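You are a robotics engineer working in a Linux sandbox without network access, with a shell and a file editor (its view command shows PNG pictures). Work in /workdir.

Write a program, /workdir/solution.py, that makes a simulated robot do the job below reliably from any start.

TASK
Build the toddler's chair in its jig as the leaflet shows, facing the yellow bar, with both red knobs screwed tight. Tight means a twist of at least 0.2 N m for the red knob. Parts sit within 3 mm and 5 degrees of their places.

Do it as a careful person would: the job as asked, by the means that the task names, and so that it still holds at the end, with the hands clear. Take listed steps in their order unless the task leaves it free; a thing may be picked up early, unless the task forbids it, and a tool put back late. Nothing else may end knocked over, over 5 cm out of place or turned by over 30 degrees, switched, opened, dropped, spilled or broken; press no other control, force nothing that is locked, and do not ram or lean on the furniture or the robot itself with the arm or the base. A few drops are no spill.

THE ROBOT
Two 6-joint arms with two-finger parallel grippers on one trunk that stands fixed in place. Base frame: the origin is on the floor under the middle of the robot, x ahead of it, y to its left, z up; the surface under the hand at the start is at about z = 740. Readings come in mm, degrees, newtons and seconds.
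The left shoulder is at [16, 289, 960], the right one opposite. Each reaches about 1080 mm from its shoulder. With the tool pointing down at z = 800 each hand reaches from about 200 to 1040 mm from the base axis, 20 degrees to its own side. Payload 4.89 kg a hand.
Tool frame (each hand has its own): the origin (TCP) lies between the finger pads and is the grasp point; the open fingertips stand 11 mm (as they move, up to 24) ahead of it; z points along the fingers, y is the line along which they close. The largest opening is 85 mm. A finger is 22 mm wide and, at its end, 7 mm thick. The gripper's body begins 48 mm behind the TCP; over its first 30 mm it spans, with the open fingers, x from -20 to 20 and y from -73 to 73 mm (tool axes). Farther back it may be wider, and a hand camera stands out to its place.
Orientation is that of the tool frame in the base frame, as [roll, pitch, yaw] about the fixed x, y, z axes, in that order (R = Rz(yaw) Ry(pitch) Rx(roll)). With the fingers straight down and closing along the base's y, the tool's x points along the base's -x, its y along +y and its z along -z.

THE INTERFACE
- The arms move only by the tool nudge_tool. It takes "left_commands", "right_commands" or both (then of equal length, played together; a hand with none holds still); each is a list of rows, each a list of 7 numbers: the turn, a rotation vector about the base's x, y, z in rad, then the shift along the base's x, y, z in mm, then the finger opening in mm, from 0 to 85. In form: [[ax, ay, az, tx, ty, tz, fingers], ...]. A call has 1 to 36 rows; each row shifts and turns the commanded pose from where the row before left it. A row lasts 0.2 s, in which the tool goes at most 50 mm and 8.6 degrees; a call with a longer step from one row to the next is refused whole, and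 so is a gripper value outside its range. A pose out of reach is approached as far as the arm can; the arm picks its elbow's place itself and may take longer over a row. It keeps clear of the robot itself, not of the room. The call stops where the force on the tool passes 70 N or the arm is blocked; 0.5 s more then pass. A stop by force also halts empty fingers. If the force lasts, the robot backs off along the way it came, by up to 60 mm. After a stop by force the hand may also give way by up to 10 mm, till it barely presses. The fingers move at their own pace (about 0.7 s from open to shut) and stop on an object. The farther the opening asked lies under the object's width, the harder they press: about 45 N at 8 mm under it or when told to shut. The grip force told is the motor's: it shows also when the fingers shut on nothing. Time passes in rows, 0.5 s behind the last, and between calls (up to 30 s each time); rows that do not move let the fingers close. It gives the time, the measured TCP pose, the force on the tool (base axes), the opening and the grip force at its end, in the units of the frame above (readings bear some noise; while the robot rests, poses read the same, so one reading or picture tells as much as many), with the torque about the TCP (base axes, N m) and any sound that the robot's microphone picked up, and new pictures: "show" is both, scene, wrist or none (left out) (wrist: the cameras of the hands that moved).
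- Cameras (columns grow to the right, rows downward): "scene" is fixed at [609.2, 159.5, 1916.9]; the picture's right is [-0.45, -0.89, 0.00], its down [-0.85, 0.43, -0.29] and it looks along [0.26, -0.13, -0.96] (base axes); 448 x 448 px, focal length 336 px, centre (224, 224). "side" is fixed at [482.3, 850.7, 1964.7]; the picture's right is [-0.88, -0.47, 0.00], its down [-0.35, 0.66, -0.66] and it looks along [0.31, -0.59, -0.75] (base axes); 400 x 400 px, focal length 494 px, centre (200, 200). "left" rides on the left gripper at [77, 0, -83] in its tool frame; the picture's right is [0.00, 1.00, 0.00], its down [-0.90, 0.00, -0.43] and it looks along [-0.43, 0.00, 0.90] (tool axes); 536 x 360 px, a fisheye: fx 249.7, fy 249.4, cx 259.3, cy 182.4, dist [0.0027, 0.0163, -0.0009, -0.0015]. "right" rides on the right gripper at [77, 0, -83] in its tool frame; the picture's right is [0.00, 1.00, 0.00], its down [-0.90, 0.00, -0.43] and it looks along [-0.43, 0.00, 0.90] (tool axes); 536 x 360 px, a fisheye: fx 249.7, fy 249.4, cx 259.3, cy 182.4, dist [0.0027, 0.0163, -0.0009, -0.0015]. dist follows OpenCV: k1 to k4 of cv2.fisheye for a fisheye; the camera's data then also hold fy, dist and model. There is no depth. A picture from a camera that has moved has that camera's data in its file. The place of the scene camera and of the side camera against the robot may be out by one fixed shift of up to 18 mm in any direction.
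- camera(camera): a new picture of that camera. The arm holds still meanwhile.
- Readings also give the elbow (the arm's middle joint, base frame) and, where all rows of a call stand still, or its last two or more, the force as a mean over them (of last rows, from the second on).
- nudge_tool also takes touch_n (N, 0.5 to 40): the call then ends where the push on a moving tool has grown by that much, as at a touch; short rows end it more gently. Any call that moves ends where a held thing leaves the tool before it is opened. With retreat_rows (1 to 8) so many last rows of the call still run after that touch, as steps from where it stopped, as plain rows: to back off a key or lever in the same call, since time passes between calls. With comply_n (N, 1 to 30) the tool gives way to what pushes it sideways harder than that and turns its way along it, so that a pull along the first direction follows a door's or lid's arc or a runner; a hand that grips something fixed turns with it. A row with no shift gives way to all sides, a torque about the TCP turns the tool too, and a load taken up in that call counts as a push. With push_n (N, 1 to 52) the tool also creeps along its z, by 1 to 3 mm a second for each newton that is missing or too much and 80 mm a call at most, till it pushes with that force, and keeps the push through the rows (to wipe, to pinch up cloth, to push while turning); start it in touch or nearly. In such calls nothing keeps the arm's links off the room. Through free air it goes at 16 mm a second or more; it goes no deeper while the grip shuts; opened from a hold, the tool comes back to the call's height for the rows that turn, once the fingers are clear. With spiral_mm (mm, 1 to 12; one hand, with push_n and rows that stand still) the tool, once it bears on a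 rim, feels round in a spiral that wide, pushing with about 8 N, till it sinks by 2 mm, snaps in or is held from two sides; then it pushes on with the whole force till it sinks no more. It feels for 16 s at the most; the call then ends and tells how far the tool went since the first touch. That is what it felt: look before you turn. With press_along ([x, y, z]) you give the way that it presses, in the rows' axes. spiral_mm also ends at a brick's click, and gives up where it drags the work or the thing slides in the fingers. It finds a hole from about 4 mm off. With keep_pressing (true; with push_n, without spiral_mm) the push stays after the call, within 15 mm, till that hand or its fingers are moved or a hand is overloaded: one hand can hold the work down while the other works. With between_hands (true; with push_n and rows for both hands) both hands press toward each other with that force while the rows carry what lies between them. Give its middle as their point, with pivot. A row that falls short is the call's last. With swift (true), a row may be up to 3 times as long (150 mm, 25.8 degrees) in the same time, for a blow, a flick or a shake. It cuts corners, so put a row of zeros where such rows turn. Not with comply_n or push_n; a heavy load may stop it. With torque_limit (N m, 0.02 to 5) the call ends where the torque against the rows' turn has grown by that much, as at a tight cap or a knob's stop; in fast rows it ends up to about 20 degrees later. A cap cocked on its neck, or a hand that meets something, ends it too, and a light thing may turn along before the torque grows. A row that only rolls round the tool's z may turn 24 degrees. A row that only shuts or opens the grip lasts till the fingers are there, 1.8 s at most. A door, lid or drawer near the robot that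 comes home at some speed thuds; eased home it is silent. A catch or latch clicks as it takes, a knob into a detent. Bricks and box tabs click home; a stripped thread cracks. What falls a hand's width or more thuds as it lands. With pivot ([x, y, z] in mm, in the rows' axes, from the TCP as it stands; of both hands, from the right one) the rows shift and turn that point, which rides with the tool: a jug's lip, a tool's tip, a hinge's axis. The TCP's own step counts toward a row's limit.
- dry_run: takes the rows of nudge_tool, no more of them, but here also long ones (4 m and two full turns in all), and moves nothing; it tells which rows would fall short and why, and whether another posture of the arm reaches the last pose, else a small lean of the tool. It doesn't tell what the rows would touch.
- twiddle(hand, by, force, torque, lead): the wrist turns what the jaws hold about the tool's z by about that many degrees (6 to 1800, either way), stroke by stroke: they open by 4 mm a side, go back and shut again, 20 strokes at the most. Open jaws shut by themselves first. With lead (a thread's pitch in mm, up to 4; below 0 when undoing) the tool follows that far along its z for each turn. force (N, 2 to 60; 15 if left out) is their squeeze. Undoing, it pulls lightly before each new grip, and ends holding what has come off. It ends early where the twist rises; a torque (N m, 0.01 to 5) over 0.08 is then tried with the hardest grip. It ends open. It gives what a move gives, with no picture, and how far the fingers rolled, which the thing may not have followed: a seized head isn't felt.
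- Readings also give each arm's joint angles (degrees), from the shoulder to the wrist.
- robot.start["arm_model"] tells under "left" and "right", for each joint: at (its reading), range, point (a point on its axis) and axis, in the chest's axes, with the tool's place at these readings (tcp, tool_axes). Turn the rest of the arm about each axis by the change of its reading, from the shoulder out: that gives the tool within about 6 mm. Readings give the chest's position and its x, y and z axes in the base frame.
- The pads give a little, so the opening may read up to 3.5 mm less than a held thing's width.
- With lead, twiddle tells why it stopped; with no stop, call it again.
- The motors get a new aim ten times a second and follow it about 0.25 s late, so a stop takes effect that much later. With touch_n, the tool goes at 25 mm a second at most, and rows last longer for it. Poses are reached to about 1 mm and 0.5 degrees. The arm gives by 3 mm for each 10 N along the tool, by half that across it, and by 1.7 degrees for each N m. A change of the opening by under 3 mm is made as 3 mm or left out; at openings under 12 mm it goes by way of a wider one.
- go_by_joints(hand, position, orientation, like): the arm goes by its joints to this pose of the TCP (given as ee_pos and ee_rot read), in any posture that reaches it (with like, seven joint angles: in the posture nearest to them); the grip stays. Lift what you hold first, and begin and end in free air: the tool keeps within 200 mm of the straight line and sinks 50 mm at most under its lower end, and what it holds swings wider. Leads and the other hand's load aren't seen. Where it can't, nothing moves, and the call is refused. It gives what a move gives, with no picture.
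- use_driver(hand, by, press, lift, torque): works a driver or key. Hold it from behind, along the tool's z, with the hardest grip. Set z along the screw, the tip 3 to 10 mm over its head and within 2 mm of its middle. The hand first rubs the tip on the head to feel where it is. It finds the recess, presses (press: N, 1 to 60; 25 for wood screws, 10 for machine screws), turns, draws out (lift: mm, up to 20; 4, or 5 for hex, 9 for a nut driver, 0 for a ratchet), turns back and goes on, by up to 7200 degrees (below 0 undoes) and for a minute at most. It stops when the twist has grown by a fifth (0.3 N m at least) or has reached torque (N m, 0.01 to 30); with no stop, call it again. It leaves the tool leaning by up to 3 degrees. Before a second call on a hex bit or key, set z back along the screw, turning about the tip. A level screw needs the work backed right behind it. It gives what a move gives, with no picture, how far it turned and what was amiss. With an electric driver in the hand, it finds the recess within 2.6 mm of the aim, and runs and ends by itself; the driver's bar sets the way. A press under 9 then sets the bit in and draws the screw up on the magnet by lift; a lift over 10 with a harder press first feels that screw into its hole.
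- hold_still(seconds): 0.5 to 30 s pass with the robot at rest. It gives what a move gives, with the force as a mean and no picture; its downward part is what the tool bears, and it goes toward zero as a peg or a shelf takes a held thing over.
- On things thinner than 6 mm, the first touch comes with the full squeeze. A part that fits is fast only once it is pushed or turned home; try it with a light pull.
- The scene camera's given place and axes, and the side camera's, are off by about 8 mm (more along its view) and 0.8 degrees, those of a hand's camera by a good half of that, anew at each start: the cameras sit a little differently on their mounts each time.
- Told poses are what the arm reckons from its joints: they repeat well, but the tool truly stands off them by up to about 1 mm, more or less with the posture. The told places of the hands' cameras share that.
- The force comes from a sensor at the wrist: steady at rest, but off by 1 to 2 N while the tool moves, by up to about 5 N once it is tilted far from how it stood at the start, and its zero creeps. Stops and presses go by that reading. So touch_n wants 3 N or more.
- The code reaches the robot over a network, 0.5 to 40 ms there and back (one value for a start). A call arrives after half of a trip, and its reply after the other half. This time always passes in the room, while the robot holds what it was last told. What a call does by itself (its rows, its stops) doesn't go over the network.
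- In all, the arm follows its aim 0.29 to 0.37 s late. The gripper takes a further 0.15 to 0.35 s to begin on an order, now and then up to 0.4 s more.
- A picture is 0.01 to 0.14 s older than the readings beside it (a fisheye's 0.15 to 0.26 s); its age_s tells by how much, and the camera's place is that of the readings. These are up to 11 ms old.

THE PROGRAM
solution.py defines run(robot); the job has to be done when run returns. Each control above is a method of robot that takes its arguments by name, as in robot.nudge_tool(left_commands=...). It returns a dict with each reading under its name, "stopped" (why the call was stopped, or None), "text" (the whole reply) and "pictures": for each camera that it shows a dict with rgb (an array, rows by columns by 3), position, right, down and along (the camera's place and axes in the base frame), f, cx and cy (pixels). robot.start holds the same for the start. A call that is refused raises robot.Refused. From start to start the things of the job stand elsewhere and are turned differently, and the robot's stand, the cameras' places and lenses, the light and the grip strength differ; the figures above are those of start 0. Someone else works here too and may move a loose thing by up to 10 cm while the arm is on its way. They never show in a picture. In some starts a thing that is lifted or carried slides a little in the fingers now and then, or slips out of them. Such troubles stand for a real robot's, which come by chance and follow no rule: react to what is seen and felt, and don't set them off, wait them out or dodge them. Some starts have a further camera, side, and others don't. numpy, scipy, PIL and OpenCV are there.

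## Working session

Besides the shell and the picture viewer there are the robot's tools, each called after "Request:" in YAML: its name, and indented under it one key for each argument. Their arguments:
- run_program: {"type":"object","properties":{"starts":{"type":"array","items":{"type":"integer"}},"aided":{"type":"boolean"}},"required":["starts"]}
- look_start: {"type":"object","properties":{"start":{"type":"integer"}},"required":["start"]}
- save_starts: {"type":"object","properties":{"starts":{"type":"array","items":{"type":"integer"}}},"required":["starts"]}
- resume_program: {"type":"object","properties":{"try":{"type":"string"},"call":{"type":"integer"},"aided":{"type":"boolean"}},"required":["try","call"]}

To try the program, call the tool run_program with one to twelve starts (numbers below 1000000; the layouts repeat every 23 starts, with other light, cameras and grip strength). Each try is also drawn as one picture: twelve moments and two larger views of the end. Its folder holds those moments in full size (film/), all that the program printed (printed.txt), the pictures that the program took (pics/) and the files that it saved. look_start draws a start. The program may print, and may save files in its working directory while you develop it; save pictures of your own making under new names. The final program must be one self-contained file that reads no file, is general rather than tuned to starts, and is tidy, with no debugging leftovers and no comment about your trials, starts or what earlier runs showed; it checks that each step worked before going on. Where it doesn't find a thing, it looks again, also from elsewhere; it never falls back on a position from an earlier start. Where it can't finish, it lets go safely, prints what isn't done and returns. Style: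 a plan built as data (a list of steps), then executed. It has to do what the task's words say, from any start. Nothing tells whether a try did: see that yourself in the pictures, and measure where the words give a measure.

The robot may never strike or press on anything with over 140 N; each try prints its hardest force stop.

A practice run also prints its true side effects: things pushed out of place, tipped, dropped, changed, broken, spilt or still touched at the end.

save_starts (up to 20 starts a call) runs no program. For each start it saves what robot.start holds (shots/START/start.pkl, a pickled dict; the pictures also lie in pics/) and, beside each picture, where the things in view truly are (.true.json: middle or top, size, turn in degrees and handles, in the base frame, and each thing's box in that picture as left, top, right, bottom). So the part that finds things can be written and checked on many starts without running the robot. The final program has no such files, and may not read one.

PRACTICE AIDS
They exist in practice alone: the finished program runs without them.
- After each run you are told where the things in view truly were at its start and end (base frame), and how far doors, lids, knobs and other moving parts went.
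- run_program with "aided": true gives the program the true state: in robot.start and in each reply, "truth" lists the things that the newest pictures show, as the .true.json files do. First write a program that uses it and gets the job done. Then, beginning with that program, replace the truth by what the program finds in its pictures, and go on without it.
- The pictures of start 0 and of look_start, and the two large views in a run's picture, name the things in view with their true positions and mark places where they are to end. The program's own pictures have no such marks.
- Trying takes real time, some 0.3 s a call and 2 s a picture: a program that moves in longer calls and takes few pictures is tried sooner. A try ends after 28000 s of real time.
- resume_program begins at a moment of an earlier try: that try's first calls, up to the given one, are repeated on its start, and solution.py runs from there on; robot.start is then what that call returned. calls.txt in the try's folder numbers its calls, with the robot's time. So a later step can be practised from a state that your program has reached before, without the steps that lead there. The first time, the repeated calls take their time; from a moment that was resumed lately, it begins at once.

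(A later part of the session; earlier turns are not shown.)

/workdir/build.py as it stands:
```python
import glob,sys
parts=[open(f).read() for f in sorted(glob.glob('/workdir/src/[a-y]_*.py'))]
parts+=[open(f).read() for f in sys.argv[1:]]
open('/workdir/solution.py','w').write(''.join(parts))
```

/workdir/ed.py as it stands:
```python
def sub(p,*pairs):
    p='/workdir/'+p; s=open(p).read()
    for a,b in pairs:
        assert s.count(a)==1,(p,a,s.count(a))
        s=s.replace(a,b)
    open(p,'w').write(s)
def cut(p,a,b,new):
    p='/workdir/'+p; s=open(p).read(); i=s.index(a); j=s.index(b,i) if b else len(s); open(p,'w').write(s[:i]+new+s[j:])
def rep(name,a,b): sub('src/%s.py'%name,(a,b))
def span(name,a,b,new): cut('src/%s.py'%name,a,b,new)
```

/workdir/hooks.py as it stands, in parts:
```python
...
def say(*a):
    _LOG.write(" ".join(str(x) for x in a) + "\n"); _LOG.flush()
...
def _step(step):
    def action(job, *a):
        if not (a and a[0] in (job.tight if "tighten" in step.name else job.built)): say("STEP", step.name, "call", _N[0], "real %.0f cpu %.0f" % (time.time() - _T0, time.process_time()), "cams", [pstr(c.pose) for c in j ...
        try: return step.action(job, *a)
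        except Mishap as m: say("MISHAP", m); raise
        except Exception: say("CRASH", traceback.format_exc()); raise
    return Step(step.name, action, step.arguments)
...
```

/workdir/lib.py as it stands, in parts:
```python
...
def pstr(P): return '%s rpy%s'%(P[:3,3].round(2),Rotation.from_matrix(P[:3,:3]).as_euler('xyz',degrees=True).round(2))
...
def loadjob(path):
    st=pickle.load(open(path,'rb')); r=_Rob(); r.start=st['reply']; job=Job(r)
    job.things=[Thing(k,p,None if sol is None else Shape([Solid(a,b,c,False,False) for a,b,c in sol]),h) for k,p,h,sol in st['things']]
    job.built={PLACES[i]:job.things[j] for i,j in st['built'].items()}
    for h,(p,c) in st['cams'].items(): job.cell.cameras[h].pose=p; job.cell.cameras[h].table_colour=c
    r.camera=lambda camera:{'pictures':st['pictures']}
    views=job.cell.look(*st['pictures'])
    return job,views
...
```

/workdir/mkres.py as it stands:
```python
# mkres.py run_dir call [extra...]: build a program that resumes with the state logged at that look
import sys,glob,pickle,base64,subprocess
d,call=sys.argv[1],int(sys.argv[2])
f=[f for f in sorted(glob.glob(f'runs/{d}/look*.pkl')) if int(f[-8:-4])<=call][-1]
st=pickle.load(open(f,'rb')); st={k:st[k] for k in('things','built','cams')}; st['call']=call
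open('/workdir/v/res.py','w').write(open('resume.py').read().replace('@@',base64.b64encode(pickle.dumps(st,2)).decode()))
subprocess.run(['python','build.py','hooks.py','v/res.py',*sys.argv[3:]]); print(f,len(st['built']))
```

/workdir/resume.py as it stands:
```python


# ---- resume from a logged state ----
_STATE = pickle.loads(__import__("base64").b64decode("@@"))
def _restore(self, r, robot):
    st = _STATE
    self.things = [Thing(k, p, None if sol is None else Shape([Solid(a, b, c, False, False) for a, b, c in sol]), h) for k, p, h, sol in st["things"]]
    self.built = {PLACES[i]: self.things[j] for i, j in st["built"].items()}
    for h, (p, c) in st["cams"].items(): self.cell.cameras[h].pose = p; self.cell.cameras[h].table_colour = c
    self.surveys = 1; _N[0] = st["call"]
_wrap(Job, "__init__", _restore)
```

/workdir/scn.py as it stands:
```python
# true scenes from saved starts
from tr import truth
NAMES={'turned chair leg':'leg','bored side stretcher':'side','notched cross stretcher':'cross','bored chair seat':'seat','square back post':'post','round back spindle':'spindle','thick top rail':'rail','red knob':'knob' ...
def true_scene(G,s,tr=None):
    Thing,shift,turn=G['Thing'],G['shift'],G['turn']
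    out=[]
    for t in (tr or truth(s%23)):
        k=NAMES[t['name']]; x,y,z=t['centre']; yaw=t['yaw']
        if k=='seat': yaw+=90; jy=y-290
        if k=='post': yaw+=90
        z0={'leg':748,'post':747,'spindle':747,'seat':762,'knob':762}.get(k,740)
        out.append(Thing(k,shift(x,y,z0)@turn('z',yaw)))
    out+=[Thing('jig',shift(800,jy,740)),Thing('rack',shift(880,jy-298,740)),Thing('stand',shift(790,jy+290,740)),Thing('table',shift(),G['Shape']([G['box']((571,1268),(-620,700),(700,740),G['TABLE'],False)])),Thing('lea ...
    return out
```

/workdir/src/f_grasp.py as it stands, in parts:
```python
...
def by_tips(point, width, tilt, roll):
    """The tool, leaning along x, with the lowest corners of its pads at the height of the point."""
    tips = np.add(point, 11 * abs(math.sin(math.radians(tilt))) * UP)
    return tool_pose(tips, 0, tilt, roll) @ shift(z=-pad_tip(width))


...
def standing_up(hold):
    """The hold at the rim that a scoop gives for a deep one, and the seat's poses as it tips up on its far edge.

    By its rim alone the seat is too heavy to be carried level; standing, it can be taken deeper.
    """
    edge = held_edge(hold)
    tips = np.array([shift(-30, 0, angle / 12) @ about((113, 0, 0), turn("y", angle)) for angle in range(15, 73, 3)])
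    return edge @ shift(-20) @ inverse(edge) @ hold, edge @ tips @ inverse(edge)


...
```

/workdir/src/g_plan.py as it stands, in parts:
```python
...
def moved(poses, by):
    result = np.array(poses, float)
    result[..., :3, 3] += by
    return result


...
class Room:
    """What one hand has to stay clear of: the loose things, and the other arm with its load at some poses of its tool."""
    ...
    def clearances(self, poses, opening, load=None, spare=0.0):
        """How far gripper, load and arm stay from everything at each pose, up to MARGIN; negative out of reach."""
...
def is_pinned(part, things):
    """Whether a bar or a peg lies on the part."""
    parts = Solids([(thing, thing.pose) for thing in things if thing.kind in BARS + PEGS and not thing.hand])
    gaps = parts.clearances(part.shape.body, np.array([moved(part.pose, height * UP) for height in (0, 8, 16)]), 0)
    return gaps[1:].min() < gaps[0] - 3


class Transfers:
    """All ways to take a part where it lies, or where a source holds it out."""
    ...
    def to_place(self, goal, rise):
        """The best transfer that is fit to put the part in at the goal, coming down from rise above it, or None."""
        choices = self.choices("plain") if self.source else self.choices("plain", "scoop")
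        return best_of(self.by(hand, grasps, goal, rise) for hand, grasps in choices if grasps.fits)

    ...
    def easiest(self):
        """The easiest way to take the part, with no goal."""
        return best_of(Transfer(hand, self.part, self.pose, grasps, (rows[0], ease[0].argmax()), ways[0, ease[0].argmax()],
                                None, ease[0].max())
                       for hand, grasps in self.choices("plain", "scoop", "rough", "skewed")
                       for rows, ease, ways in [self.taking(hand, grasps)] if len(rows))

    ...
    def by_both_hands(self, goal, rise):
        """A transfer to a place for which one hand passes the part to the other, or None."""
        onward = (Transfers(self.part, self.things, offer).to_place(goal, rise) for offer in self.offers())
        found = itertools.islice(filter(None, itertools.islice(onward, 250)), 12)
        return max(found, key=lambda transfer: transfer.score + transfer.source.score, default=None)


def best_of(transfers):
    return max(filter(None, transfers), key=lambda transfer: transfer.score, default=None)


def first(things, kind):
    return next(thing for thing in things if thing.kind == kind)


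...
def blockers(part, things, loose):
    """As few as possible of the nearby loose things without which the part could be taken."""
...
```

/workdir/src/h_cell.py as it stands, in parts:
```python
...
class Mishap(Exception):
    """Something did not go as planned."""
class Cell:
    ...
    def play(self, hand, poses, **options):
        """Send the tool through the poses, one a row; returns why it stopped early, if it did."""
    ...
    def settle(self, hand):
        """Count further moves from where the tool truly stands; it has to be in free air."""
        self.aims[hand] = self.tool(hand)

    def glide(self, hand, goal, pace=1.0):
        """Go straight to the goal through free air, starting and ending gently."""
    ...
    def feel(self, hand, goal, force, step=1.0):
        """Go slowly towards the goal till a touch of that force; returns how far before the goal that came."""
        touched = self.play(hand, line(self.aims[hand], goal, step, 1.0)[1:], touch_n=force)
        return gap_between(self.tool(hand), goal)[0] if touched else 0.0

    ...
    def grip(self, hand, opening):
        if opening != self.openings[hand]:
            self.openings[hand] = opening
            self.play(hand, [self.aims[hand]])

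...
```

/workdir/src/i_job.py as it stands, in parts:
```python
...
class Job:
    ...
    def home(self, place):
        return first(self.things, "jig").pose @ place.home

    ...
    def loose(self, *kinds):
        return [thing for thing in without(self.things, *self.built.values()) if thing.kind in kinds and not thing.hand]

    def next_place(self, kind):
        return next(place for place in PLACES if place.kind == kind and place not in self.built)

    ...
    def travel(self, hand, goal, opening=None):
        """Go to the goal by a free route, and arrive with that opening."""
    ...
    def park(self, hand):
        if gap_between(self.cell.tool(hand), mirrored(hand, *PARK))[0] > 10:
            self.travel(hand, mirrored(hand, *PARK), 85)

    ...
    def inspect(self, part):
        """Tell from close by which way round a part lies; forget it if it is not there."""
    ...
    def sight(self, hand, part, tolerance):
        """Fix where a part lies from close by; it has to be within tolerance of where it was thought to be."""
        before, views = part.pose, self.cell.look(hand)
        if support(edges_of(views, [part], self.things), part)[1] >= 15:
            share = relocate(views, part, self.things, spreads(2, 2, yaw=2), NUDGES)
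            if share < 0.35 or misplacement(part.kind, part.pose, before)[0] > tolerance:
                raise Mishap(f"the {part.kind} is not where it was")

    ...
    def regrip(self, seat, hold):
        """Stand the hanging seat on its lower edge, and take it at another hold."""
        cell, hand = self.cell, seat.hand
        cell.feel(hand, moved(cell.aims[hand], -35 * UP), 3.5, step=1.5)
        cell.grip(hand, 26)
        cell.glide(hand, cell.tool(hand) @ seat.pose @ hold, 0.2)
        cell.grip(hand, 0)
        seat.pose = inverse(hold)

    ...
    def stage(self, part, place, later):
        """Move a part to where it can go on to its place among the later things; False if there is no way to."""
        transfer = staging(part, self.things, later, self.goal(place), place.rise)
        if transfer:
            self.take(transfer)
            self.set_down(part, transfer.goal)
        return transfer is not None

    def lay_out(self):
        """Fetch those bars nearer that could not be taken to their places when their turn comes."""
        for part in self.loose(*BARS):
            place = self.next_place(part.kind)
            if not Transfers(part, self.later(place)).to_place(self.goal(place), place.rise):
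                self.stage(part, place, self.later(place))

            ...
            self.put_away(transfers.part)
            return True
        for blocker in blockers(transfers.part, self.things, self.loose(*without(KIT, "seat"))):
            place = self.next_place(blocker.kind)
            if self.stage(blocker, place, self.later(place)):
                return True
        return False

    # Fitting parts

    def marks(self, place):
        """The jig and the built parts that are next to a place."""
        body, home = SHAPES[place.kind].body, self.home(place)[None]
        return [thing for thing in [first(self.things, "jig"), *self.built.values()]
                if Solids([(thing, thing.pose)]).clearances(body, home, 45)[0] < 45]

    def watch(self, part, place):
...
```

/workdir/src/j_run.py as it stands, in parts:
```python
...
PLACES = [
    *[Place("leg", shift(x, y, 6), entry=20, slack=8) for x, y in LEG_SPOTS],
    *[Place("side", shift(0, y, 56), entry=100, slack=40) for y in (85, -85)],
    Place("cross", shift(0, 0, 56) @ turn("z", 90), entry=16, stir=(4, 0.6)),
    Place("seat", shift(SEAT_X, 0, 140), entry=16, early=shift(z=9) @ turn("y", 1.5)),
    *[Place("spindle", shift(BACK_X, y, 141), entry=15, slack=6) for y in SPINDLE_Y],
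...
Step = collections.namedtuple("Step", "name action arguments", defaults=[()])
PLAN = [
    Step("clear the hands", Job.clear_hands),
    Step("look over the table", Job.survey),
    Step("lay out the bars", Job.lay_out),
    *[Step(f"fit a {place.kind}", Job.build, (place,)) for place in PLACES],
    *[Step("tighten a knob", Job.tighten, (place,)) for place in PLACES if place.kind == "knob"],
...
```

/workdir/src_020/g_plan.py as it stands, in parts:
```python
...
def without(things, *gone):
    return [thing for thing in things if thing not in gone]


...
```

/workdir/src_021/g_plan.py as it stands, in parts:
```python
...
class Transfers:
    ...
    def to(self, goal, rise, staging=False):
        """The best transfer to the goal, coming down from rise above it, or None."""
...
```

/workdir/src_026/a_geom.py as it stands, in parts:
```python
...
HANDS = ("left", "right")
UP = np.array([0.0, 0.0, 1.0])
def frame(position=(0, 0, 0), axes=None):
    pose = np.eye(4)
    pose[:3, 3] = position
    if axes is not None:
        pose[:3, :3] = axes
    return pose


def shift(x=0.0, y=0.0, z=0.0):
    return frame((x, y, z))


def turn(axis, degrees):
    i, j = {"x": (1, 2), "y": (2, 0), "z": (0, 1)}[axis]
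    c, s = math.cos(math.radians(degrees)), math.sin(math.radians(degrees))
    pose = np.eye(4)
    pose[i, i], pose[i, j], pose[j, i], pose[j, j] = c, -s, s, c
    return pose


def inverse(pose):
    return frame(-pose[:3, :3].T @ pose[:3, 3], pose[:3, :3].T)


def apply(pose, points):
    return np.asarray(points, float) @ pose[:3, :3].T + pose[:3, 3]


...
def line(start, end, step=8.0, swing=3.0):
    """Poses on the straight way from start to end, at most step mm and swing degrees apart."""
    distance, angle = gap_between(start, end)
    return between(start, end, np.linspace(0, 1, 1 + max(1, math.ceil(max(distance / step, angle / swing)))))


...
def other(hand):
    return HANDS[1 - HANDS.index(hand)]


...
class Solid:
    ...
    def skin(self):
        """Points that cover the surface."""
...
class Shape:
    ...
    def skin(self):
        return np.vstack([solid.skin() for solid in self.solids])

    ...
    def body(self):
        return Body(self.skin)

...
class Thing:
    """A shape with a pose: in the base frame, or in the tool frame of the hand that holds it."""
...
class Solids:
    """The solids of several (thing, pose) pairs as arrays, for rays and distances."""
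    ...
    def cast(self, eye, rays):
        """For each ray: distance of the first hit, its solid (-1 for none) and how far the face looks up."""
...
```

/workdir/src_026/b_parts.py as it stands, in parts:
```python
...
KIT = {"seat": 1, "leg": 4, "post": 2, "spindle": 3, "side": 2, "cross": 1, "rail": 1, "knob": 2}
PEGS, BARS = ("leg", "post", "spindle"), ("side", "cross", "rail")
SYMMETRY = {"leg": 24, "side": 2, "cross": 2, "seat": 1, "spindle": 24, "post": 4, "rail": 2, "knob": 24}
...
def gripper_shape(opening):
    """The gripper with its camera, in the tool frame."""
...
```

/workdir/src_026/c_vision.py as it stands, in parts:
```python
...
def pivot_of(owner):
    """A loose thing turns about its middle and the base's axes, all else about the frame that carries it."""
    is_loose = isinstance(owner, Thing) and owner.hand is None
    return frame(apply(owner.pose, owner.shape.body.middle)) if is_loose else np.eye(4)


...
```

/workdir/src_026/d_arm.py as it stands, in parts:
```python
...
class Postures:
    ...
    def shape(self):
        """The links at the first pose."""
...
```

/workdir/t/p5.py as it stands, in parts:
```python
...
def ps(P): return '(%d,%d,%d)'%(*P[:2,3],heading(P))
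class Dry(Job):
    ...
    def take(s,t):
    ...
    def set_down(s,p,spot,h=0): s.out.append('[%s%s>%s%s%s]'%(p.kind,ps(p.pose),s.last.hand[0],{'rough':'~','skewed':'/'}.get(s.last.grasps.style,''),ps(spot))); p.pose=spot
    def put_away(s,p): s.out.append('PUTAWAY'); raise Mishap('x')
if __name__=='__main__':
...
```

```bash
cd /workdir && ./py - <<'E'
from ed import *
rep('f_grasp','shift(-30, 0, angle / 12)','shift(-20 - angle / 2, 0, angle / 12)')
rep('i_job','moved(cell.aims[hand], -35 * UP), 3.5, step=1.5)','moved(cell.aims[hand], -40 * UP), 8, step=1.5)')
E
grep -n "MISHAP\|^STEP" runs/026_start36/log.txt | cut -c1-70 | head -8; ls runs/026_start36/look00[2-6]*.pkl | tr '\n' ' '; cat > t/d1.py <<'E'
from lib import *
job,views=loadjob(sorted(glob.glob('runs/026_start36/look00[0-6]*.pkl'))[-1])
for t in job.things: print(t.kind,pstr(t.pose))
E
./py t/d1.py | grep -v 'leg\|post\|spindle\|knob'
```

```text
1:STEP clear the hands call 0 real 0 cpu 1 cams ['[0. 0. 0.] rpy[0. 0.
4:STEP look over the table call 3 real 4 cpu 1 cams ['[0. 0. 0.] rpy[0
54:STEP lay out the bars call 25 real 287 cpu 46 cams ['[1.  0.8 5.1] 
68:MISHAP the part slipped out of the fingers
69:STEP clear the hands call 35 real 392 cpu 64 cams ['[1.  0.8 5.1] r
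72:STEP look over the table call 38 real 396 cpu 64 cams ['[1.  0.8 5.
123:STEP lay out the bars call 67 real 605 cpu 110 cams ['[1.  0.8 5.1
124:STEP fit a leg call 67 real 609 cpu 111 cams ['[1.  0.8 5.1] rpy[-
runs/026_start36/look0020.pkl runs/026_start36/look0022.pkl runs/026_start36/look0024.pkl runs/026_start36/look0028.pkl runs/026_start36/look0030.pkl runs/026_start36/look0040.pkl runs/026_start36/look0042.pkl runs/026_start36/look0044.pkl runs/026_start36/look0046.pkl runs/026_start36/look0048.pkl runs/026_start36/look0051.pkl runs/026_start36/look0053.pkl runs/026_start36/look0055.pkl runs/026_start36/look0057.pkl runs/026_start36/look0059.pkl runs/026_start36/look0062.pkl runs/026_start36/look0064.pkl runs/026_start36/look0066.pkl table [0. 0. 0.] rpy[0. 0. 0.]
seat [789.51 341.77 762.  ] rpy[0.   0.   0.06]
jig [799.46  51.65 740.  ] rpy[ 0.    0.   -0.05]
leaflet [1091.54  369.86  740.  ] rpy[ 0.    0.   -0.97]
rack [ 879.52 -246.82  740.  ] rpy[0.   0.   0.07]
stand [789.85 342.16 740.  ] rpy[ 0.    0.   -0.06]
side [ 695.32 -304.49  740.  ] rpy[ 0.    0.   19.68]
side [ 627.09 -137.46  740.  ] rpy[  0.     0.   112.85]
cross [1005.88  452.48  740.  ] rpy[ 0.    0.   70.98]
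rail [1052.83  117.    752.6 ] rpy[  90.78   -0.07 -105.35]
```

```bash
cd /workdir && cat >> src/g_plan.py <<'E'


def presses(part):
    """Poses of the tool with its shut fingertips on top of a part, and how awkward each is."""
    own, poses, costs = Solids([(part, part.pose)]), [], []
    for along in (0, 25, -25, 60, -60):
        above = apply(part.pose, part.shape.body.middle + along * part.shape.axis) + 200 * UP
        top = above - min(own.cast(above, -UP[None])[0][0], 400) * UP
        for azimuth, tilt, roll in itertools.product(range(0, 360, 15), (15, 30, 45, 55, 64), (0, 180)):
            poses.append(frame(top) @ turn("z", azimuth) @ by_tips((0, 0, 0), 0, tilt, roll))
            costs.append(abs(along) / 40 + tilt / 60 + roll / 900)
    on_top = np.abs(own.clearances(gripper_shape(0).body, moved(poses, 3 * UP), 6) - 3) < 2
    return np.array(poses)[on_top], np.array(costs)[on_top]


def dragging(part, things):
    """A hand, the pose in which it presses on a lying part, and a shift that brings the part to where it can be taken."""
    others, table, options = without(things, part), first(things, "table").shape.skin, []
    rooms, obstacles = [Room(hand, others) for hand in HANDS], Solids([(t, t.pose) for t in others if t.kind != "table"])
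    poses, costs = presses(part)
    starts = [np.min([room.clearances(moved(poses, up * UP), 0, spare=3) for up in (0, 20, 40)], 0) > 3 for room in rooms]
    margin = 35 if part.kind == "seat" else 0.7 * part.shape.body.radius
    for distance, azimuth in itertools.product((25, 50, 80, 110, 150, 200, 260), range(0, 360, 15)):
        by = apply(turn("z", azimuth), (distance, 0, 0))
        there, middle = Thing(part.kind, moved(part.pose, by)), (pivot_of(part)[:3, 3] + by)[:2]
        gaps = obstacles.clearances(part.shape.body, moved(line(part.pose, there.pose, 6), 2 * UP), 5)
        rolls = SYMMETRY[part.kind] > 4 and abs(part.pose[:3, 2] @ by) < 0.96 * distance
        on_table = (middle > table.min(0)[:2] + margin).all() and (middle < table.max(0)[:2] - margin).all()
        if rolls or not on_table or gaps.min() < gaps[0] - 2 or gaps[-1] < 5:
            continue
        for room, usable in zip(rooms, map(np.flatnonzero, starts)):
            for share in np.linspace(1, 0, 2 + distance // 20):
                usable = usable[room.clearances(moved(poses[usable], share * by), 0, spare=3) > 3]
            taking = len(usable) and Transfers(there, others).easiest()
            if taking:
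                best = usable[costs[usable].argmin()]
                options.append((taking.score - costs[best] - distance / 150, room.hand, poses[best], by))
        if len(options) > 20:
            break
    return max(options, key=lambda option: option[0])[1:] if options else None
E
./py - <<'E'
from ed import *
rep('i_job','''    def lay_out(self):''','''    def drag(self, part):
        """Press on a part that lies out of the fingers' reach and draw it out; False if there is no way to."""
        plan = part.kind != "knob" and not is_pinned(part, self.things) and dragging(part, self.things)
        if not plan:
            return False
        (hand, press, by), cell, before = plan, self.cell, part.pose
        self.park(other(hand))
        self.travel(hand, moved(press, 40 * UP), 85 if self.room(hand).clearances(moved([press], 40 * UP), 85) > 5 else 0)
        self.sight(hand, part, 8)
        cell.grip(hand, 0)
        press = part.pose @ inverse(before) @ press
        cell.glide(hand, moved(press, 10 * UP), 0.5)
        cell.feel(hand, moved(press, -8 * UP), 4)
        touch = cell.aims[hand]
        cell.play(hand, [touch] * 6 + list(line(touch, moved(touch, by), 4)), push_n=12, press_along=[0, 0, -1])
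        cell.settle(hand)
        cell.glide(hand, moved(cell.aims[hand], 40 * UP), 0.5)
        part.pose = moved(part.pose, by)
        self.inspect(part)
        return True

    def lay_out(self):''')
E
cat > t/d2.py <<'E'
from lib import *
job,views=loadjob('runs/026_start36/look0066.pkl'); rail=first(job.things,'rail')
t=time.time(); r=dragging(rail,job.things); print(time.time()-t, r[0],pstr(r[1]),r[2])
job,views=loadjob(sorted(glob.glob('runs/026_start36/look*.pkl'))[-1]); rail=first(job.things,'rail')
t=time.time(); r=dragging(rail,job.things); print(time.time()-t, r and (r[0],pstr(r[1]),r[2]))
E
./py t/d2.py
```

```text
59.17957806587219 left [1024.29  121.5   790.92] rpy[180.  30. 180.] [-69.28  40.     0.  ]
15.599558353424072 ('left', '[1026.36  129.47  791.11] rpy[180.  30. 135.]', array([-56.57,  56.57,   0.  ]))
```

```bash
cd /workdir && cat > x2.py <<'E'

def _drag(job):
    say("DRAG", job.drag(first(job.things, "rail")))
PLAN[:] = PLAN[:1] + [_step(Step("drag", _drag))] + PLAN[2:3]
ATTEMPTS = 1
E
sed -n 65,68p runs/026_start36/calls.txt; python mkres.py 026_start36 67 x2.py
```

```text
65 193.9 s camera
66 196.9 s nudge_tool
67 196.9 s camera
68 202.5 s nudge_tool
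runs/026_start36/look0066.pkl 0
```

Request:
resume_program:
  try: "026_start36"
  call: 67
  aided: true

```text
start 36: the program ran to its end; ended at 206 s after 2 calls; force stops 0; side effects: none; picture: runs/028_start36/film.png
truly, at the start (base frame, mm): turned chair leg middle [844.0, -118.0, 823.0], turned -90.0 degrees; turned chair leg middle [844.0, -184.0, 823.0], turned -90.0 degrees; turned chair leg middle [844.0, -250.0, 823.0], turned -90.0 degrees; turned chair leg middle [844.0, -316.0, 823.0], turned -90.0 degrees; bored side stretcher middle [628.0, -139.0, 748.0], turned -67.0 degrees; bored side stretcher middle [696.0, -306.0, 748.0], turned -160.0 degrees; notched cross stretcher middle [1006.0, 451.0, 748.0], turned -109.0 degrees; bored chair seat middle [790.0, 340.0, 770.0], turned -90.0 degrees; square back post middle [916.0, -118.0, 852.0], turned -90.0 degrees; square back post middle [916.0, -184.0, 852.0], turned -90.0 degrees; round back spindle middle [916.0, -255.0, 837.0], turned -90.0 degrees; round back spindle middle [916.0, -317.0, 837.0], turned -90.0 degrees; round back spindle middle [916.0, -379.0, 837.0], turned -90.0 degrees; thick top rail middle [1010.0, 38.0, 757.0], turned -113.0 degrees; red knob middle [853.0, -369.0, 774.0], turned -107.0 degrees; red knob middle [784.0, -382.0, 774.0], turned -90.0 degrees
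truly, at the end (base frame, mm): turned chair leg middle [844.0, -118.0, 823.0], turned -90.0 degrees; turned chair leg middle [844.0, -184.0, 823.0], turned -90.0 degrees; turned chair leg middle [844.0, -250.0, 823.0], turned -90.0 degrees; turned chair leg middle [844.0, -316.0, 823.0], turned -90.0 degrees; bored side stretcher middle [628.0, -139.0, 748.0], turned -67.0 degrees; bored side stretcher middle [696.0, -306.0, 748.0], turned -160.0 degrees; notched cross stretcher middle [1006.0, 451.0, 748.0], turned -109.0 degrees; bored chair seat middle [790.0, 340.0, 770.0], turned -90.0 degrees; square back post middle [916.0, -118.0, 852.0], turned -90.0 degrees; square back post middle [916.0, -184.0, 852.0], turned -90.0 degrees; round back spindle middle [916.0, -255.0, 837.0], turned -90.0 degrees; round back spindle middle [916.0, -317.0, 837.0], turned -90.0 degrees; round back spindle middle [916.0, -379.0, 837.0], turned -90.0 degrees; thick top rail middle [1036.0, 120.0, 752.0], turned -105.0 degrees; red knob middle [853.0, -369.0, 774.0], turned -107.0 degrees; red knob middle [784.0, -382.0, 774.0], turned -90.0 degrees
The chair is built.
```

```bash
cd /workdir && cat runs/028_start36/log.txt | grep -v 'confirm\|look0\|find ' | sed -E "s/cams.*//; s/ +/ /g; s/dev .* F/F/;s/ T \[.*\] g/ g/" | cut -c1-190
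```

```text
STEP clear the hands call 67 real 72 cpu 0 
 #69 206s l 24 [ 559.9 480.8 1120.4] rpy[-180. 10.3 -179.8] F [0.1, -0.6, -0.1] g 85.0 
STEP drag call 69 real 76 cpu 1 
DRAG False
STEP lay out the bars call 69 real 76 cpu 1 
```

```bash
cd /workdir && ./py - <<'E'
from ed import *
rep('i_job','''plan = part.kind != "knob" and not is_pinned(part, self.things) and dragging(part, self.things)''','''plan = dragging(part, self.things)''')
rep('g_plan','''    rooms, obstacles =''','''    if part.kind == "knob" or is_pinned(part, others):
        return None
    rooms, obstacles =''')
E
python mkres.py 026_start36 67 x2.py
```

```text
runs/026_start36/look0066.pkl 0
```

Request:
resume_program:
  try: "026_start36"
  call: 66
  aided: true

```text
start 36: the program ran to its end; ended at 276 s after 17 calls; force stops 0; side effects: none; picture: runs/029_start36/film.png
truly, at the start (base frame, mm): turned chair leg middle [844.0, -118.0, 823.0], turned -90.0 degrees; turned chair leg middle [844.0, -184.0, 823.0], turned -90.0 degrees; turned chair leg middle [844.0, -250.0, 823.0], turned -90.0 degrees; turned chair leg middle [844.0, -316.0, 823.0], turned -90.0 degrees; bored side stretcher middle [628.0, -139.0, 748.0], turned -67.0 degrees; bored side stretcher middle [696.0, -306.0, 748.0], turned -160.0 degrees; notched cross stretcher middle [1006.0, 451.0, 748.0], turned -109.0 degrees; bored chair seat middle [790.0, 340.0, 770.0], turned -90.0 degrees; square back post middle [916.0, -118.0, 852.0], turned -90.0 degrees; square back post middle [916.0, -184.0, 852.0], turned -90.0 degrees; round back spindle middle [916.0, -255.0, 837.0], turned -90.0 degrees; round back spindle middle [916.0, -317.0, 837.0], turned -90.0 degrees;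 round back spindle middle [916.0, -379.0, 837.0], turned -90.0 degrees; thick top rail middle [1010.0, 38.0, 757.0], turned -113.0 degrees; red knob middle [853.0, -369.0, 774.0], turned -107.0 degrees; red knob middle [784.0, -382.0, 774.0], turned -90.0 degrees
truly, at the end (base frame, mm): turned chair leg middle [844.0, -118.0, 823.0], turned -90.0 degrees; turned chair leg middle [844.0, -184.0, 823.0], turned -90.0 degrees; turned chair leg middle [844.0, -250.0, 823.0], turned -90.0 degrees; turned chair leg middle [844.0, -316.0, 823.0], turned -90.0 degrees; bored side stretcher middle [628.0, -139.0, 748.0], turned -67.0 degrees; bored side stretcher middle [696.0, -306.0, 748.0], turned -160.0 degrees; notched cross stretcher middle [1006.0, 451.0, 748.0], turned -109.0 degrees; bored chair seat middle [790.0, 340.0, 770.0], turned -90.0 degrees; square back post middle [916.0, -118.0, 852.0], turned -90.0 degrees; square back post middle [916.0, -184.0, 852.0], turned -90.0 degrees; round back spindle middle [916.0, -255.0, 837.0], turned -90.0 degrees; round back spindle middle [916.0, -317.0, 837.0], turned -90.0 degrees; round back spindle middle [916.0, -379.0, 837.0], turned -90.0 degrees; thick top rail middle [967.0, 160.0, 752.0], turned -101.0 degrees; red knob middle [853.0, -369.0, 774.0], turned -107.0 degrees; red knob middle [784.0, -382.0, 774.0], turned -90.0 degrees
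The chair is built.
```

```bash
cd /workdir && cat runs/029_start36/log.txt | grep -v 'confirm\|look0\|find ' | sed -E "s/cams.*//; s/ +/ /g; s/dev .* F/F/;s/ T \[.*\] g/ g/" | cut -c1-190
```

```text
STEP clear the hands call 67 real 72 cpu 0 
 #69 206s l 24 [ 560.2 479.7 1120.2] rpy[-179.9 10.2 179.9] F [-0.2, -0.5, 0.2] g 85.0 
STEP drag call 69 real 75 cpu 0 
 #70 242s l 24 [1024. 121.4 830.6] rpy[-179.7 29.7 -179.8] F [0.4, -0.4, 0.6] g 85.0 
 sight rail 0.96 [-0. 0.2 0. ] true [1036.0, 120.0, 752.0] tilt 90 err [0. 2. 0.] lean 90
 #72 245s l 1 [1024.1 121.5 830.8] rpy[-179.7 29.7 -179.8] F [0.2, -0.3, 0.3] g 0.0 
 #73 246s l 4 [1025.2 122.3 801.3] rpy[179.9 30.4 180. ] F [0.2, -0.2, 0.0] g 0.0 
 #74 250s l 19 {'touch_n': 4} [1025.1 122.1 790.3] rpy[179.8 29.9 180. ] F [-0.1, -0.3, 1.1] g 0.0 stopped in row 16 (left hand): the force on the tool changed by as much as was asked; the 
 #75 256s l 27 {'push_n': 12, 'press_along': [0, 0, -1]} [956.4 160.7 790.3] rpy[180. 30.6 180. ] F [3.7, -2.6, 11.5] g 0.0 
 #76 258s l 5 [954.8 161.7 822.3] rpy[179.8 30.1 179.9] F [-0.1, 0.0, 0.1] g 0.0 
 #77 259s l 3 [943.8 161.4 849.5] rpy[179.8 25. 179.9] F [-0.1, 0.1, -0.1] g 0.0 
 #78 261s l 1 [943.8 161.4 849.6] rpy[179.8 24.9 179.9] F [0.2, -0.3, -0.2] g 85.0 
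 #80 265s l 18 [958.3 216.3 835.4] rpy[-179.6 44.9 100.6] F [0.8, -0.3, -1.2] g 85.0 
 #82 271s l 25 [909.3 113.8 818.2] rpy[ 179.7 59.8 -140.5] F [-0.5, 0.5, 0.6] g 85.0 
 #84 276s l 22 [ 560.2 480.3 1119.7] rpy[ 179.8 10.2 -179.8] F [0.3, -0.2, 0.5] g 85.0 
 INSPECTED rail True [985.1 157.5 752.4] rpy[ 90.5 0. -100.9] true [967.0, 160.0, 752.0] tilt 90 err [1. 1. 0.] lean 90
DRAG True
STEP lay out the bars call 84 real 153 cpu 51 
```

```bash
cd /workdir && ./py - <<'E'
from ed import *
span('g_plan','def dragging',None,'''def dragging(part, things):
    """A hand, the pose in which it presses on a lying part, and a shift to where the part can be taken; or None."""
    others, table, options = without(things, part), first(things, "table"), []
    if part.kind == "knob" or is_pinned(part, others):
        return None
    obstacles, (poses, costs) = Solids([(thing, thing.pose) for thing in without(others, table)]), presses(part)
    rooms = [Room(hand, others) for hand in HANDS]
    starts = [np.min([room.clearances(moved(poses, up * UP), 0, spare=3) for up in (0, 20, 40)], 0) > 3 for room in rooms]
    margin = 35 if part.kind == "seat" else 60
    low, high = table.shape.skin.min(0) + margin, table.shape.skin.max(0) - margin
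    for distance, azimuth in itertools.product((30, 60, 100, 150, 200, 260), range(0, 360, 20)):
        by = apply(turn("z", azimuth), (distance, 0, 0))
        there, middle = Thing(part.kind, moved(part.pose, by)), pivot_of(part)[:3, 3] + by
        gaps = obstacles.clearances(part.shape.body, moved(line(part.pose, there.pose, 6), 2 * UP), 5)
        would_roll = SYMMETRY[part.kind] > 4 and abs(part.pose[:3, 2] @ by) < 0.96 * distance
        if would_roll or ((middle < low) | (middle > high))[:2].any() or gaps.min() < gaps[0] - 2 or gaps[-1] < 5:
            continue
        taking = Transfers(there, others).easiest()
        for room, usable in zip(rooms, map(np.flatnonzero, starts)) if taking else ():
            for share in np.linspace(1, 0, 2 + distance // 20):
                usable = usable[room.clearances(moved(poses[usable], share * by), 0, spare=3) > 3]
            options += [(taking.score - costs[k] - distance / 150, room.hand, poses[k], by) for k in usable]
        if any(score > 1 - distance / 100 for score, *_ in options):
            break
    return max(options, key=lambda option: option[0])[1:] if options else None
''')
span('i_job','    def drag','    # Fitting parts','''    def drag(self, part):
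        """Press on a part that the fingers cannot get round and draw it out; False if there is no way to."""
        plan = dragging(part, self.things)
        if plan is None:
            return False
        (hand, press, by), cell, before = plan, self.cell, part.pose
        self.park(other(hand))
        self.travel(hand, moved(press, 40 * UP), 0)
        self.sight(hand, part, 8)
        press = part.pose @ inverse(before) @ press
        cell.glide(hand, moved(press, 10 * UP), 0.5)
        cell.feel(hand, moved(press, -8 * UP), 4)
        touch = cell.aims[hand]
        cell.play(hand, [touch] * 6 + list(line(touch, moved(touch, by), 4)), push_n=12, press_along=[0, 0, -1])
        cell.settle(hand)
        cell.glide(hand, moved(cell.aims[hand], 40 * UP), 0.5)
        part.pose = moved(part.pose, by)
        self.sight(hand, part, 30)
        return True

    def fetch(self, part):
        """Put a part down in the open if it can be taken at all, else drag it; False if neither works."""
        transfer = Transfers(part, self.things).easiest()
        if transfer is None:
            return self.drag(part)
        self.take(transfer)
        self.put_away(part)
        return True

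    def clear_round(self, part):
        """Move a thing that keeps the fingers from a part; False if there is none that can be moved."""
        for blocker in blockers(part, self.things, self.loose(*without(KIT, "seat"))):
            place = self.next_place(blocker.kind)
            if self.stage(blocker, place, self.later(place)):
                return True
        return False

    def lay_out(self):
        """Bring those bars nearer that could not be taken to their places when their turn comes."""
        for part in self.loose(*BARS):
            place = self.next_place(part.kind)
            for _ in range(2):
                later = self.later(place)
                if (Transfers(part, later).to_place(self.goal(place), place.rise) or self.stage(part, place, later)
                        or Transfers(part, later).easiest() or not self.fetch(part)):
                    break

    def transfer_to(self, place):
        """A transfer of some part to the place, after moving it, or what is in its way, if need be."""
        goal, parts = self.goal(place), self.loose(place.kind)
        for _ in range(4):
            options = [Transfers(part, self.things) for part in parts]
            transfer = best_of(option.to_place(goal, place.rise) for option in options)
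            if transfer is None and any(self.stage(part, place, self.things) for part in parts):
                continue
            transfer = transfer or best_of(option.by_both_hands(goal, place.rise) for option in options)
            if transfer:
                return transfer
            if not any(remedy(part) for remedy in (self.fetch, self.clear_round) for part in parts):
                break
        raise Mishap(f"no {place.kind} can be had")

''')
E
cat >> t/p5.py <<'E'
E
./py - <<'E'
from ed import *
sub('t/p5.py',('''    def put_away(s,p)''','''    def drag(s,p):
        r=dragging(p,s.things); s.out.append('[DRAG %s%s %s]'%(p.kind,ps(p.pose),r and (r[0][0],r[2].round())))
        if r: p.pose=moved(p.pose,r[2])
        return bool(r)
    def put_away(s,p)'''))
E
cat > t/d2.py <<'E'
from lib import *
from p5 import Dry
job,views=loadjob('runs/026_start36/look0066.pkl')
j=Dry(job.things); t=time.time(); j.lay_out(); print(j.out,time.time()-t)
try:
  for place in PLACES:
    b=j.transfer_to(place); j.take(b); b.part.pose=j.home(place); j.built[place]=b.part
except Mishap as m: print(m)
print(j.out,time.time()-t)
E
(PYTHONPATH=t timeout 560 ./py t/d2.py > v/p5a.txt 2>&1 &  timeout 560 ./py t/p5.py 12 14 15 > v/p5b.txt; wait); cat v/p5a.txt v/p5b.txt; cat py
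```

```text
Traceback (most recent call last):
  File "/workdir/t/d2.py", line 1, in <module>
    from lib import *
  File "/workdir/lib.py", line 2, in <module>
    for _f in sorted(glob.glob('/workdir/src/[a-y]_*.py')): exec(compile(open(_f).read(),_f,'exec'))
                                                            ~~~~^^^^^^^^^^^^^^^^^^^^^^^^^^^^^^^^^^^^
  File "/workdir/src/a_geom.py", line 8, in <module>
    import cv2
ModuleNotFoundError: No module named 'cv2'
12 [DRAG side(1038,-142,179) None] [rail(1048,51,-104)>l~(626,85,-90)] l l r r si:l5.2(-24) [DRAG side(1038,-142,179) None] [post(916,-118,0)>r(653,-103,-128)] [side(1038,-142,179)>r~(686,-405,119)] si:r5.3(24) cr:l4.2(-36) se:l6.1(-93) r r r r r ra:l3.8(-19) r r 72s
14 [DRAG side(1021,-192,92) ('r', array([  5., -30.,   0.]))] [side(1026,-221,92)>r~(706,-300,59)] [cross(1039,-21,-158)>r(626,-55,-90)] [rail(975,259,-88)>l(606,-335,-90)] r r r r si:r5.4(24) si:r5.3(-24) cr:r6.3(0) se:l5.8(-93) r r r r r ra:r3.7(19) r r 77s
15 l r r r si:l5.2(24) si:r5.2(-24) cr:l6.0(-6) se:l5.9(-93) r r r r r [rail(1058,-73,-109)>r(706,-265,-119)] ra:r2.5(64) r r 33s
#!/bin/bash
PYTHONPATH=$PYTHONPATH:/workdir OMP_NUM_THREADS=1 OPENBLAS_NUM_THREADS=1 exec python "$@"
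```

```bash
cd /workdir && ls && wc -l src/*.py && cat build.py && cat hooks.py && cat inject.py && cat py
```

```text
base.py
build.py
dev.py
dimfit.py
dr.sh
ed.py
geo1.py
geo2.py
hooks.py
inject.py
ins.py
lg.sh
lib.py
lint.py
m0.pkl
mkres.py
mont.py
old_c_vision.py
pics
probe.py
probe2.py
probe3.py
py
resume.py
runs
scn.py
shots
solution.py
src
src_020
src_021
src_023
src_026
start0
t
tr.py
trk.py
v
x1.py
x2.py
   288 src/a_geom.py
   105 src/b_parts.py
   362 src/c_vision.py
    63 src/d_arm.py
   130 src/e_search.py
   140 src/f_grasp.py
   354 src/g_plan.py
    99 src/h_cell.py
   630 src/i_job.py
    45 src/j_run.py
  2216 total
import glob,sys
parts=[open(f).read() for f in sorted(glob.glob('/workdir/src/[a-y]_*.py'))]
parts+=[open(f).read() for f in sys.argv[1:]]
open('/workdir/solution.py','w').write(''.join(parts))


# ---- development hooks ----
import pickle, time, traceback
_LOG = open("log.txt", "w"); _N = [0]; _T0 = time.time()
np.set_printoptions(suppress=True, linewidth=200, precision=2)
def say(*a):
    _LOG.write(" ".join(str(x) for x in a) + "\n"); _LOG.flush()
def pstr(P): return "%s rpy%s" % (P[:3, 3].round(1), Rotation.from_matrix(P[:3, :3]).as_euler("xyz", degrees=True).round(1))
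def _wrap(cls, name, after=None, before=None):
    f = getattr(cls, name)
    def g(self, *a, **k):
        if before: before(self, *a, **k)
        r = f(self, *a, **k)
        if after: after(self, r, *a, **k)
        return r
    setattr(cls, name, g)
def _play(self, r, hand, poses, **k):
    L = self.reply; _N[0] += -(-len(poses) // 36)
    say("    #%d %.0fs" % (_N[0], L["time"]), hand[0], len(poses), k or "", pstr(self.tool(hand)), "dev", (self.tool(hand) - poses[-1])[:3, 3].round(1), np.degrees(rotation_between(poses[-1], self.tool(hand))).round(2), "F", L[hand + "_contact_force"], "T", L[hand + "_ft_torque"], "g", L[hand + "_finger_gap"], (r or "")[:90], L.get("heard", ""))
_wrap(Cell, "play", _play)
_JOB = []
def _look(self, views, *hands):
    _N[0] += len(hands); job = _JOB[0]; _TRUTH.append(self.reply.get("truth", []))
    state = dict(things=[(t.kind, t.pose.copy(), t.hand, None if t.kind in SHAPES else [(s.pose, s.half, s.material) for s in t.shape.solids]) for t in job.things],
                 built={PLACES.index(p): job.things.index(t) for p, t in job.built.items()},
                 cams={h: (c.pose, c.table_colour) for h, c in self.cameras.items()},
                 reply={k: v for k, v in self.reply.items() if k not in ("pictures", "text")},
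                 pictures={v.hand: v.picture for v in views})
    pickle.dump(state, open("look%04d.pkl" % _N[0], "wb"))
    say("    look%04d" % _N[0], hands)
_wrap(Cell, "look", _look)
_wrap(Job, "__init__", lambda self, r, robot: _JOB.append(self))
_support = support
_LAST = []
def support(edges, thing):
    r = _support(edges, thing); _LAST[:] = (_LAST + ["%.2f/%d" % r])[-2:]; return r
_wrap(Job, "gauge", lambda self, r, part, marks: say("  gauge", part.kind, "%.2f" % _SHARE[0], "vs home", pstr(inverse(self.home(min((p for p in PLACES if p.kind == part.kind), key=lambda p: gap_between(self.home(p), r)[0]))) @ r), "hold", pstr(part.pose)))
_relocate = relocate; _SHARE = [0]
def relocate(views, thing, *a):
    before = thing.pose; _SHARE[0] = _relocate(views, thing, *a)
    if not thing.hand: say("  sight", thing.kind, "%.2f" % _SHARE[0], (thing.pose - before)[:3, 3].round(1), _truth(thing))
    return _SHARE[0]
_NAMES = {'turned chair leg':'leg','bored side stretcher':'side','notched cross stretcher':'cross','bored chair seat':'seat','square back post':'post','round back spindle':'spindle','thick top rail':'rail','red knob':'knob'}
_TRUTH = []
def _truth(part):
    middle = pivot_of(part)[:3, 3]
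    seen = [t for truth in _TRUTH[:-14:-1] for t in truth if _NAMES.get(t["name"]) == part.kind]
    if not seen: return "no truth"
    t = min(seen, key=lambda t: np.linalg.norm(t["centre"] - middle) // 15)
    return "true %s tilt %d err %s lean %d" % (t["centre"], t["tilt"], (middle - t["centre"]).round(0), lean(part.pose))
_wrap(Job, "inspect", lambda self, r, part: say("  INSPECTED", part.kind, part in self.things, pstr(part.pose), _truth(part)))
_wrap(Job, "put_away", None, lambda self, part: say("  put_away", part.kind))
_wrap(Job, "confirm", lambda self, r, views, thing, sp, least: say("  confirm", thing.kind, r, _LAST[-1], pstr(thing.pose)))
_wrap(Job, "search", lambda self, r, kind, views, known: say("  search", kind, r and pstr(r.pose), r and _truth(r)))
_find = find
def find(kind, poses, *a):
    r = _find(kind, poses, *a); say("  find", kind, len(poses), "%.2f" % r[1], r[0] and pstr(r[0].pose)); return r
_wrap(Cell, "wait", lambda self, r: _N.__setitem__(0, _N[0] + 1))
_route = Room.route
def route(self, start, goal, opening, load=None, persist=True):
    t = time.process_time(); r = _route(self, start, goal, opening, load, persist); t = time.process_time() - t
    if t > 3 or (r is None and persist): say("  route %.0fs" % t, r and len(r), pstr(start), pstr(goal))
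    return r
Room.route = route
_wrap(Job, "take", None, lambda self, t: say("  take", t.part.kind, t.hand, t.grasps.style, "HANDOVER" * bool(t.source), "score %.1f" % t.score, pstr(t.part.pose), "way", t.way, "goal", t.goal is not None and pstr(t.goal)))
_wrap(Job, "insert", lambda self, r, *a: say("  insert", r))
_is_at = Job.is_at
def _at(pose, goal, kind):
    r = _is_at(pose, goal, kind)
    if gap_between(pose, goal)[0] < 30: say("  is_at", r, _LAST[-1], pstr(inverse(goal) @ pose)); return r
Job.is_at = staticmethod(_at)
_wrap(Job, "watch", lambda self, r, *a: say("  watching"))
def _step(step):
    def action(job, *a):
        if not (a and a[0] in (job.tight if "tighten" in step.name else job.built)): say("STEP", step.name, "call", _N[0], "real %.0f cpu %.0f" % (time.time() - _T0, time.process_time()), "cams", [pstr(c.pose) for c in job.cell.cameras.values()])
        try: return step.action(job, *a)
        except Mishap as m: say("MISHAP", m); raise
        except Exception: say("CRASH", traceback.format_exc()); raise
    return Step(step.name, action, step.arguments)
PLAN[:] = [_step(s) for s in PLAN]


# ---- drop injection ----
_ODDS = dict(leg=0.12, side=0.25, cross=0.35, seat=0.0, spindle=0.2, post=0.25, rail=0.35, knob=0.4)
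_DUE, _RNG, _DROPS = [None], [], [0]
def _arm(self, r, t):
    if not _RNG: _RNG.append(np.random.default_rng(int(np.asarray(self.cell.robot.start["pictures"]["left"]["rgb"], np.int64).sum())))
    _DUE[0] = None
    if _RNG[0].random() < _ODDS[t.part.kind] * (0.3 if self.surveys > 1 and _DROPS[-1] == t.part.kind else 1) and _DROPS[0] < 4 and t.goal is not None and not t.source and t.goal[2, 3] < 1e9:
        _DUE[0] = _RNG[0].uniform(0.2, 9)
_wrap(Job, "take", _arm)
_wrap(Job, "release", None, lambda self, part: _DUE.__setitem__(0, None))
_plain_play = Cell.play
def _dropping(self, hand, poses, **options):
    load = _JOB[0].load(hand)
    if load and _DUE[0] is not None and not options:
        row = int(_DUE[0] / 0.2)
        _DUE[0] -= 0.2 * len(poses) + 0.5
        if _DUE[0] < 0.5:
            _DUE[0] = None; _DROPS[0] += 1; _DROPS.append(load.kind)
            row = min(max(row, 0), len(poses) - 1); chunk = list(poses[:row + 4]) + [poses[min(row + 3, len(poses) - 1)]] * 3
            wide = self.gap(hand) + 12
            rows = [[*rotation_between(a, b).tolist(), *(b - a)[:3, 3].tolist(), float(wide if k >= row else 0)] for k, (a, b) in enumerate(zip([self.aims[hand], *chunk], chunk))]
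            for k in range(0, len(rows), 36):
                self.reply = self.robot.nudge_tool(**{hand + "_commands": rows[k:k + 36]}); _N[0] += 1
            self.aims[hand] = self.tool(hand)
            say("DROP", load.kind, "from", pstr(self.tool(hand) @ load.pose), "jig", first(_JOB[0].things, "jig").pose[:2, 3].round())
            self.wait()
            _plain_play(self, hand, [self.aims[hand]])
            raise Mishap("the part slipped out of the fingers")
    return _plain_play(self, hand, poses, **options)
Cell.play = _dropping
#!/bin/bash
PYTHONPATH=$PYTHONPATH:/workdir OMP_NUM_THREADS=1 OPENBLAS_NUM_THREADS=1 exec python "$@"
```

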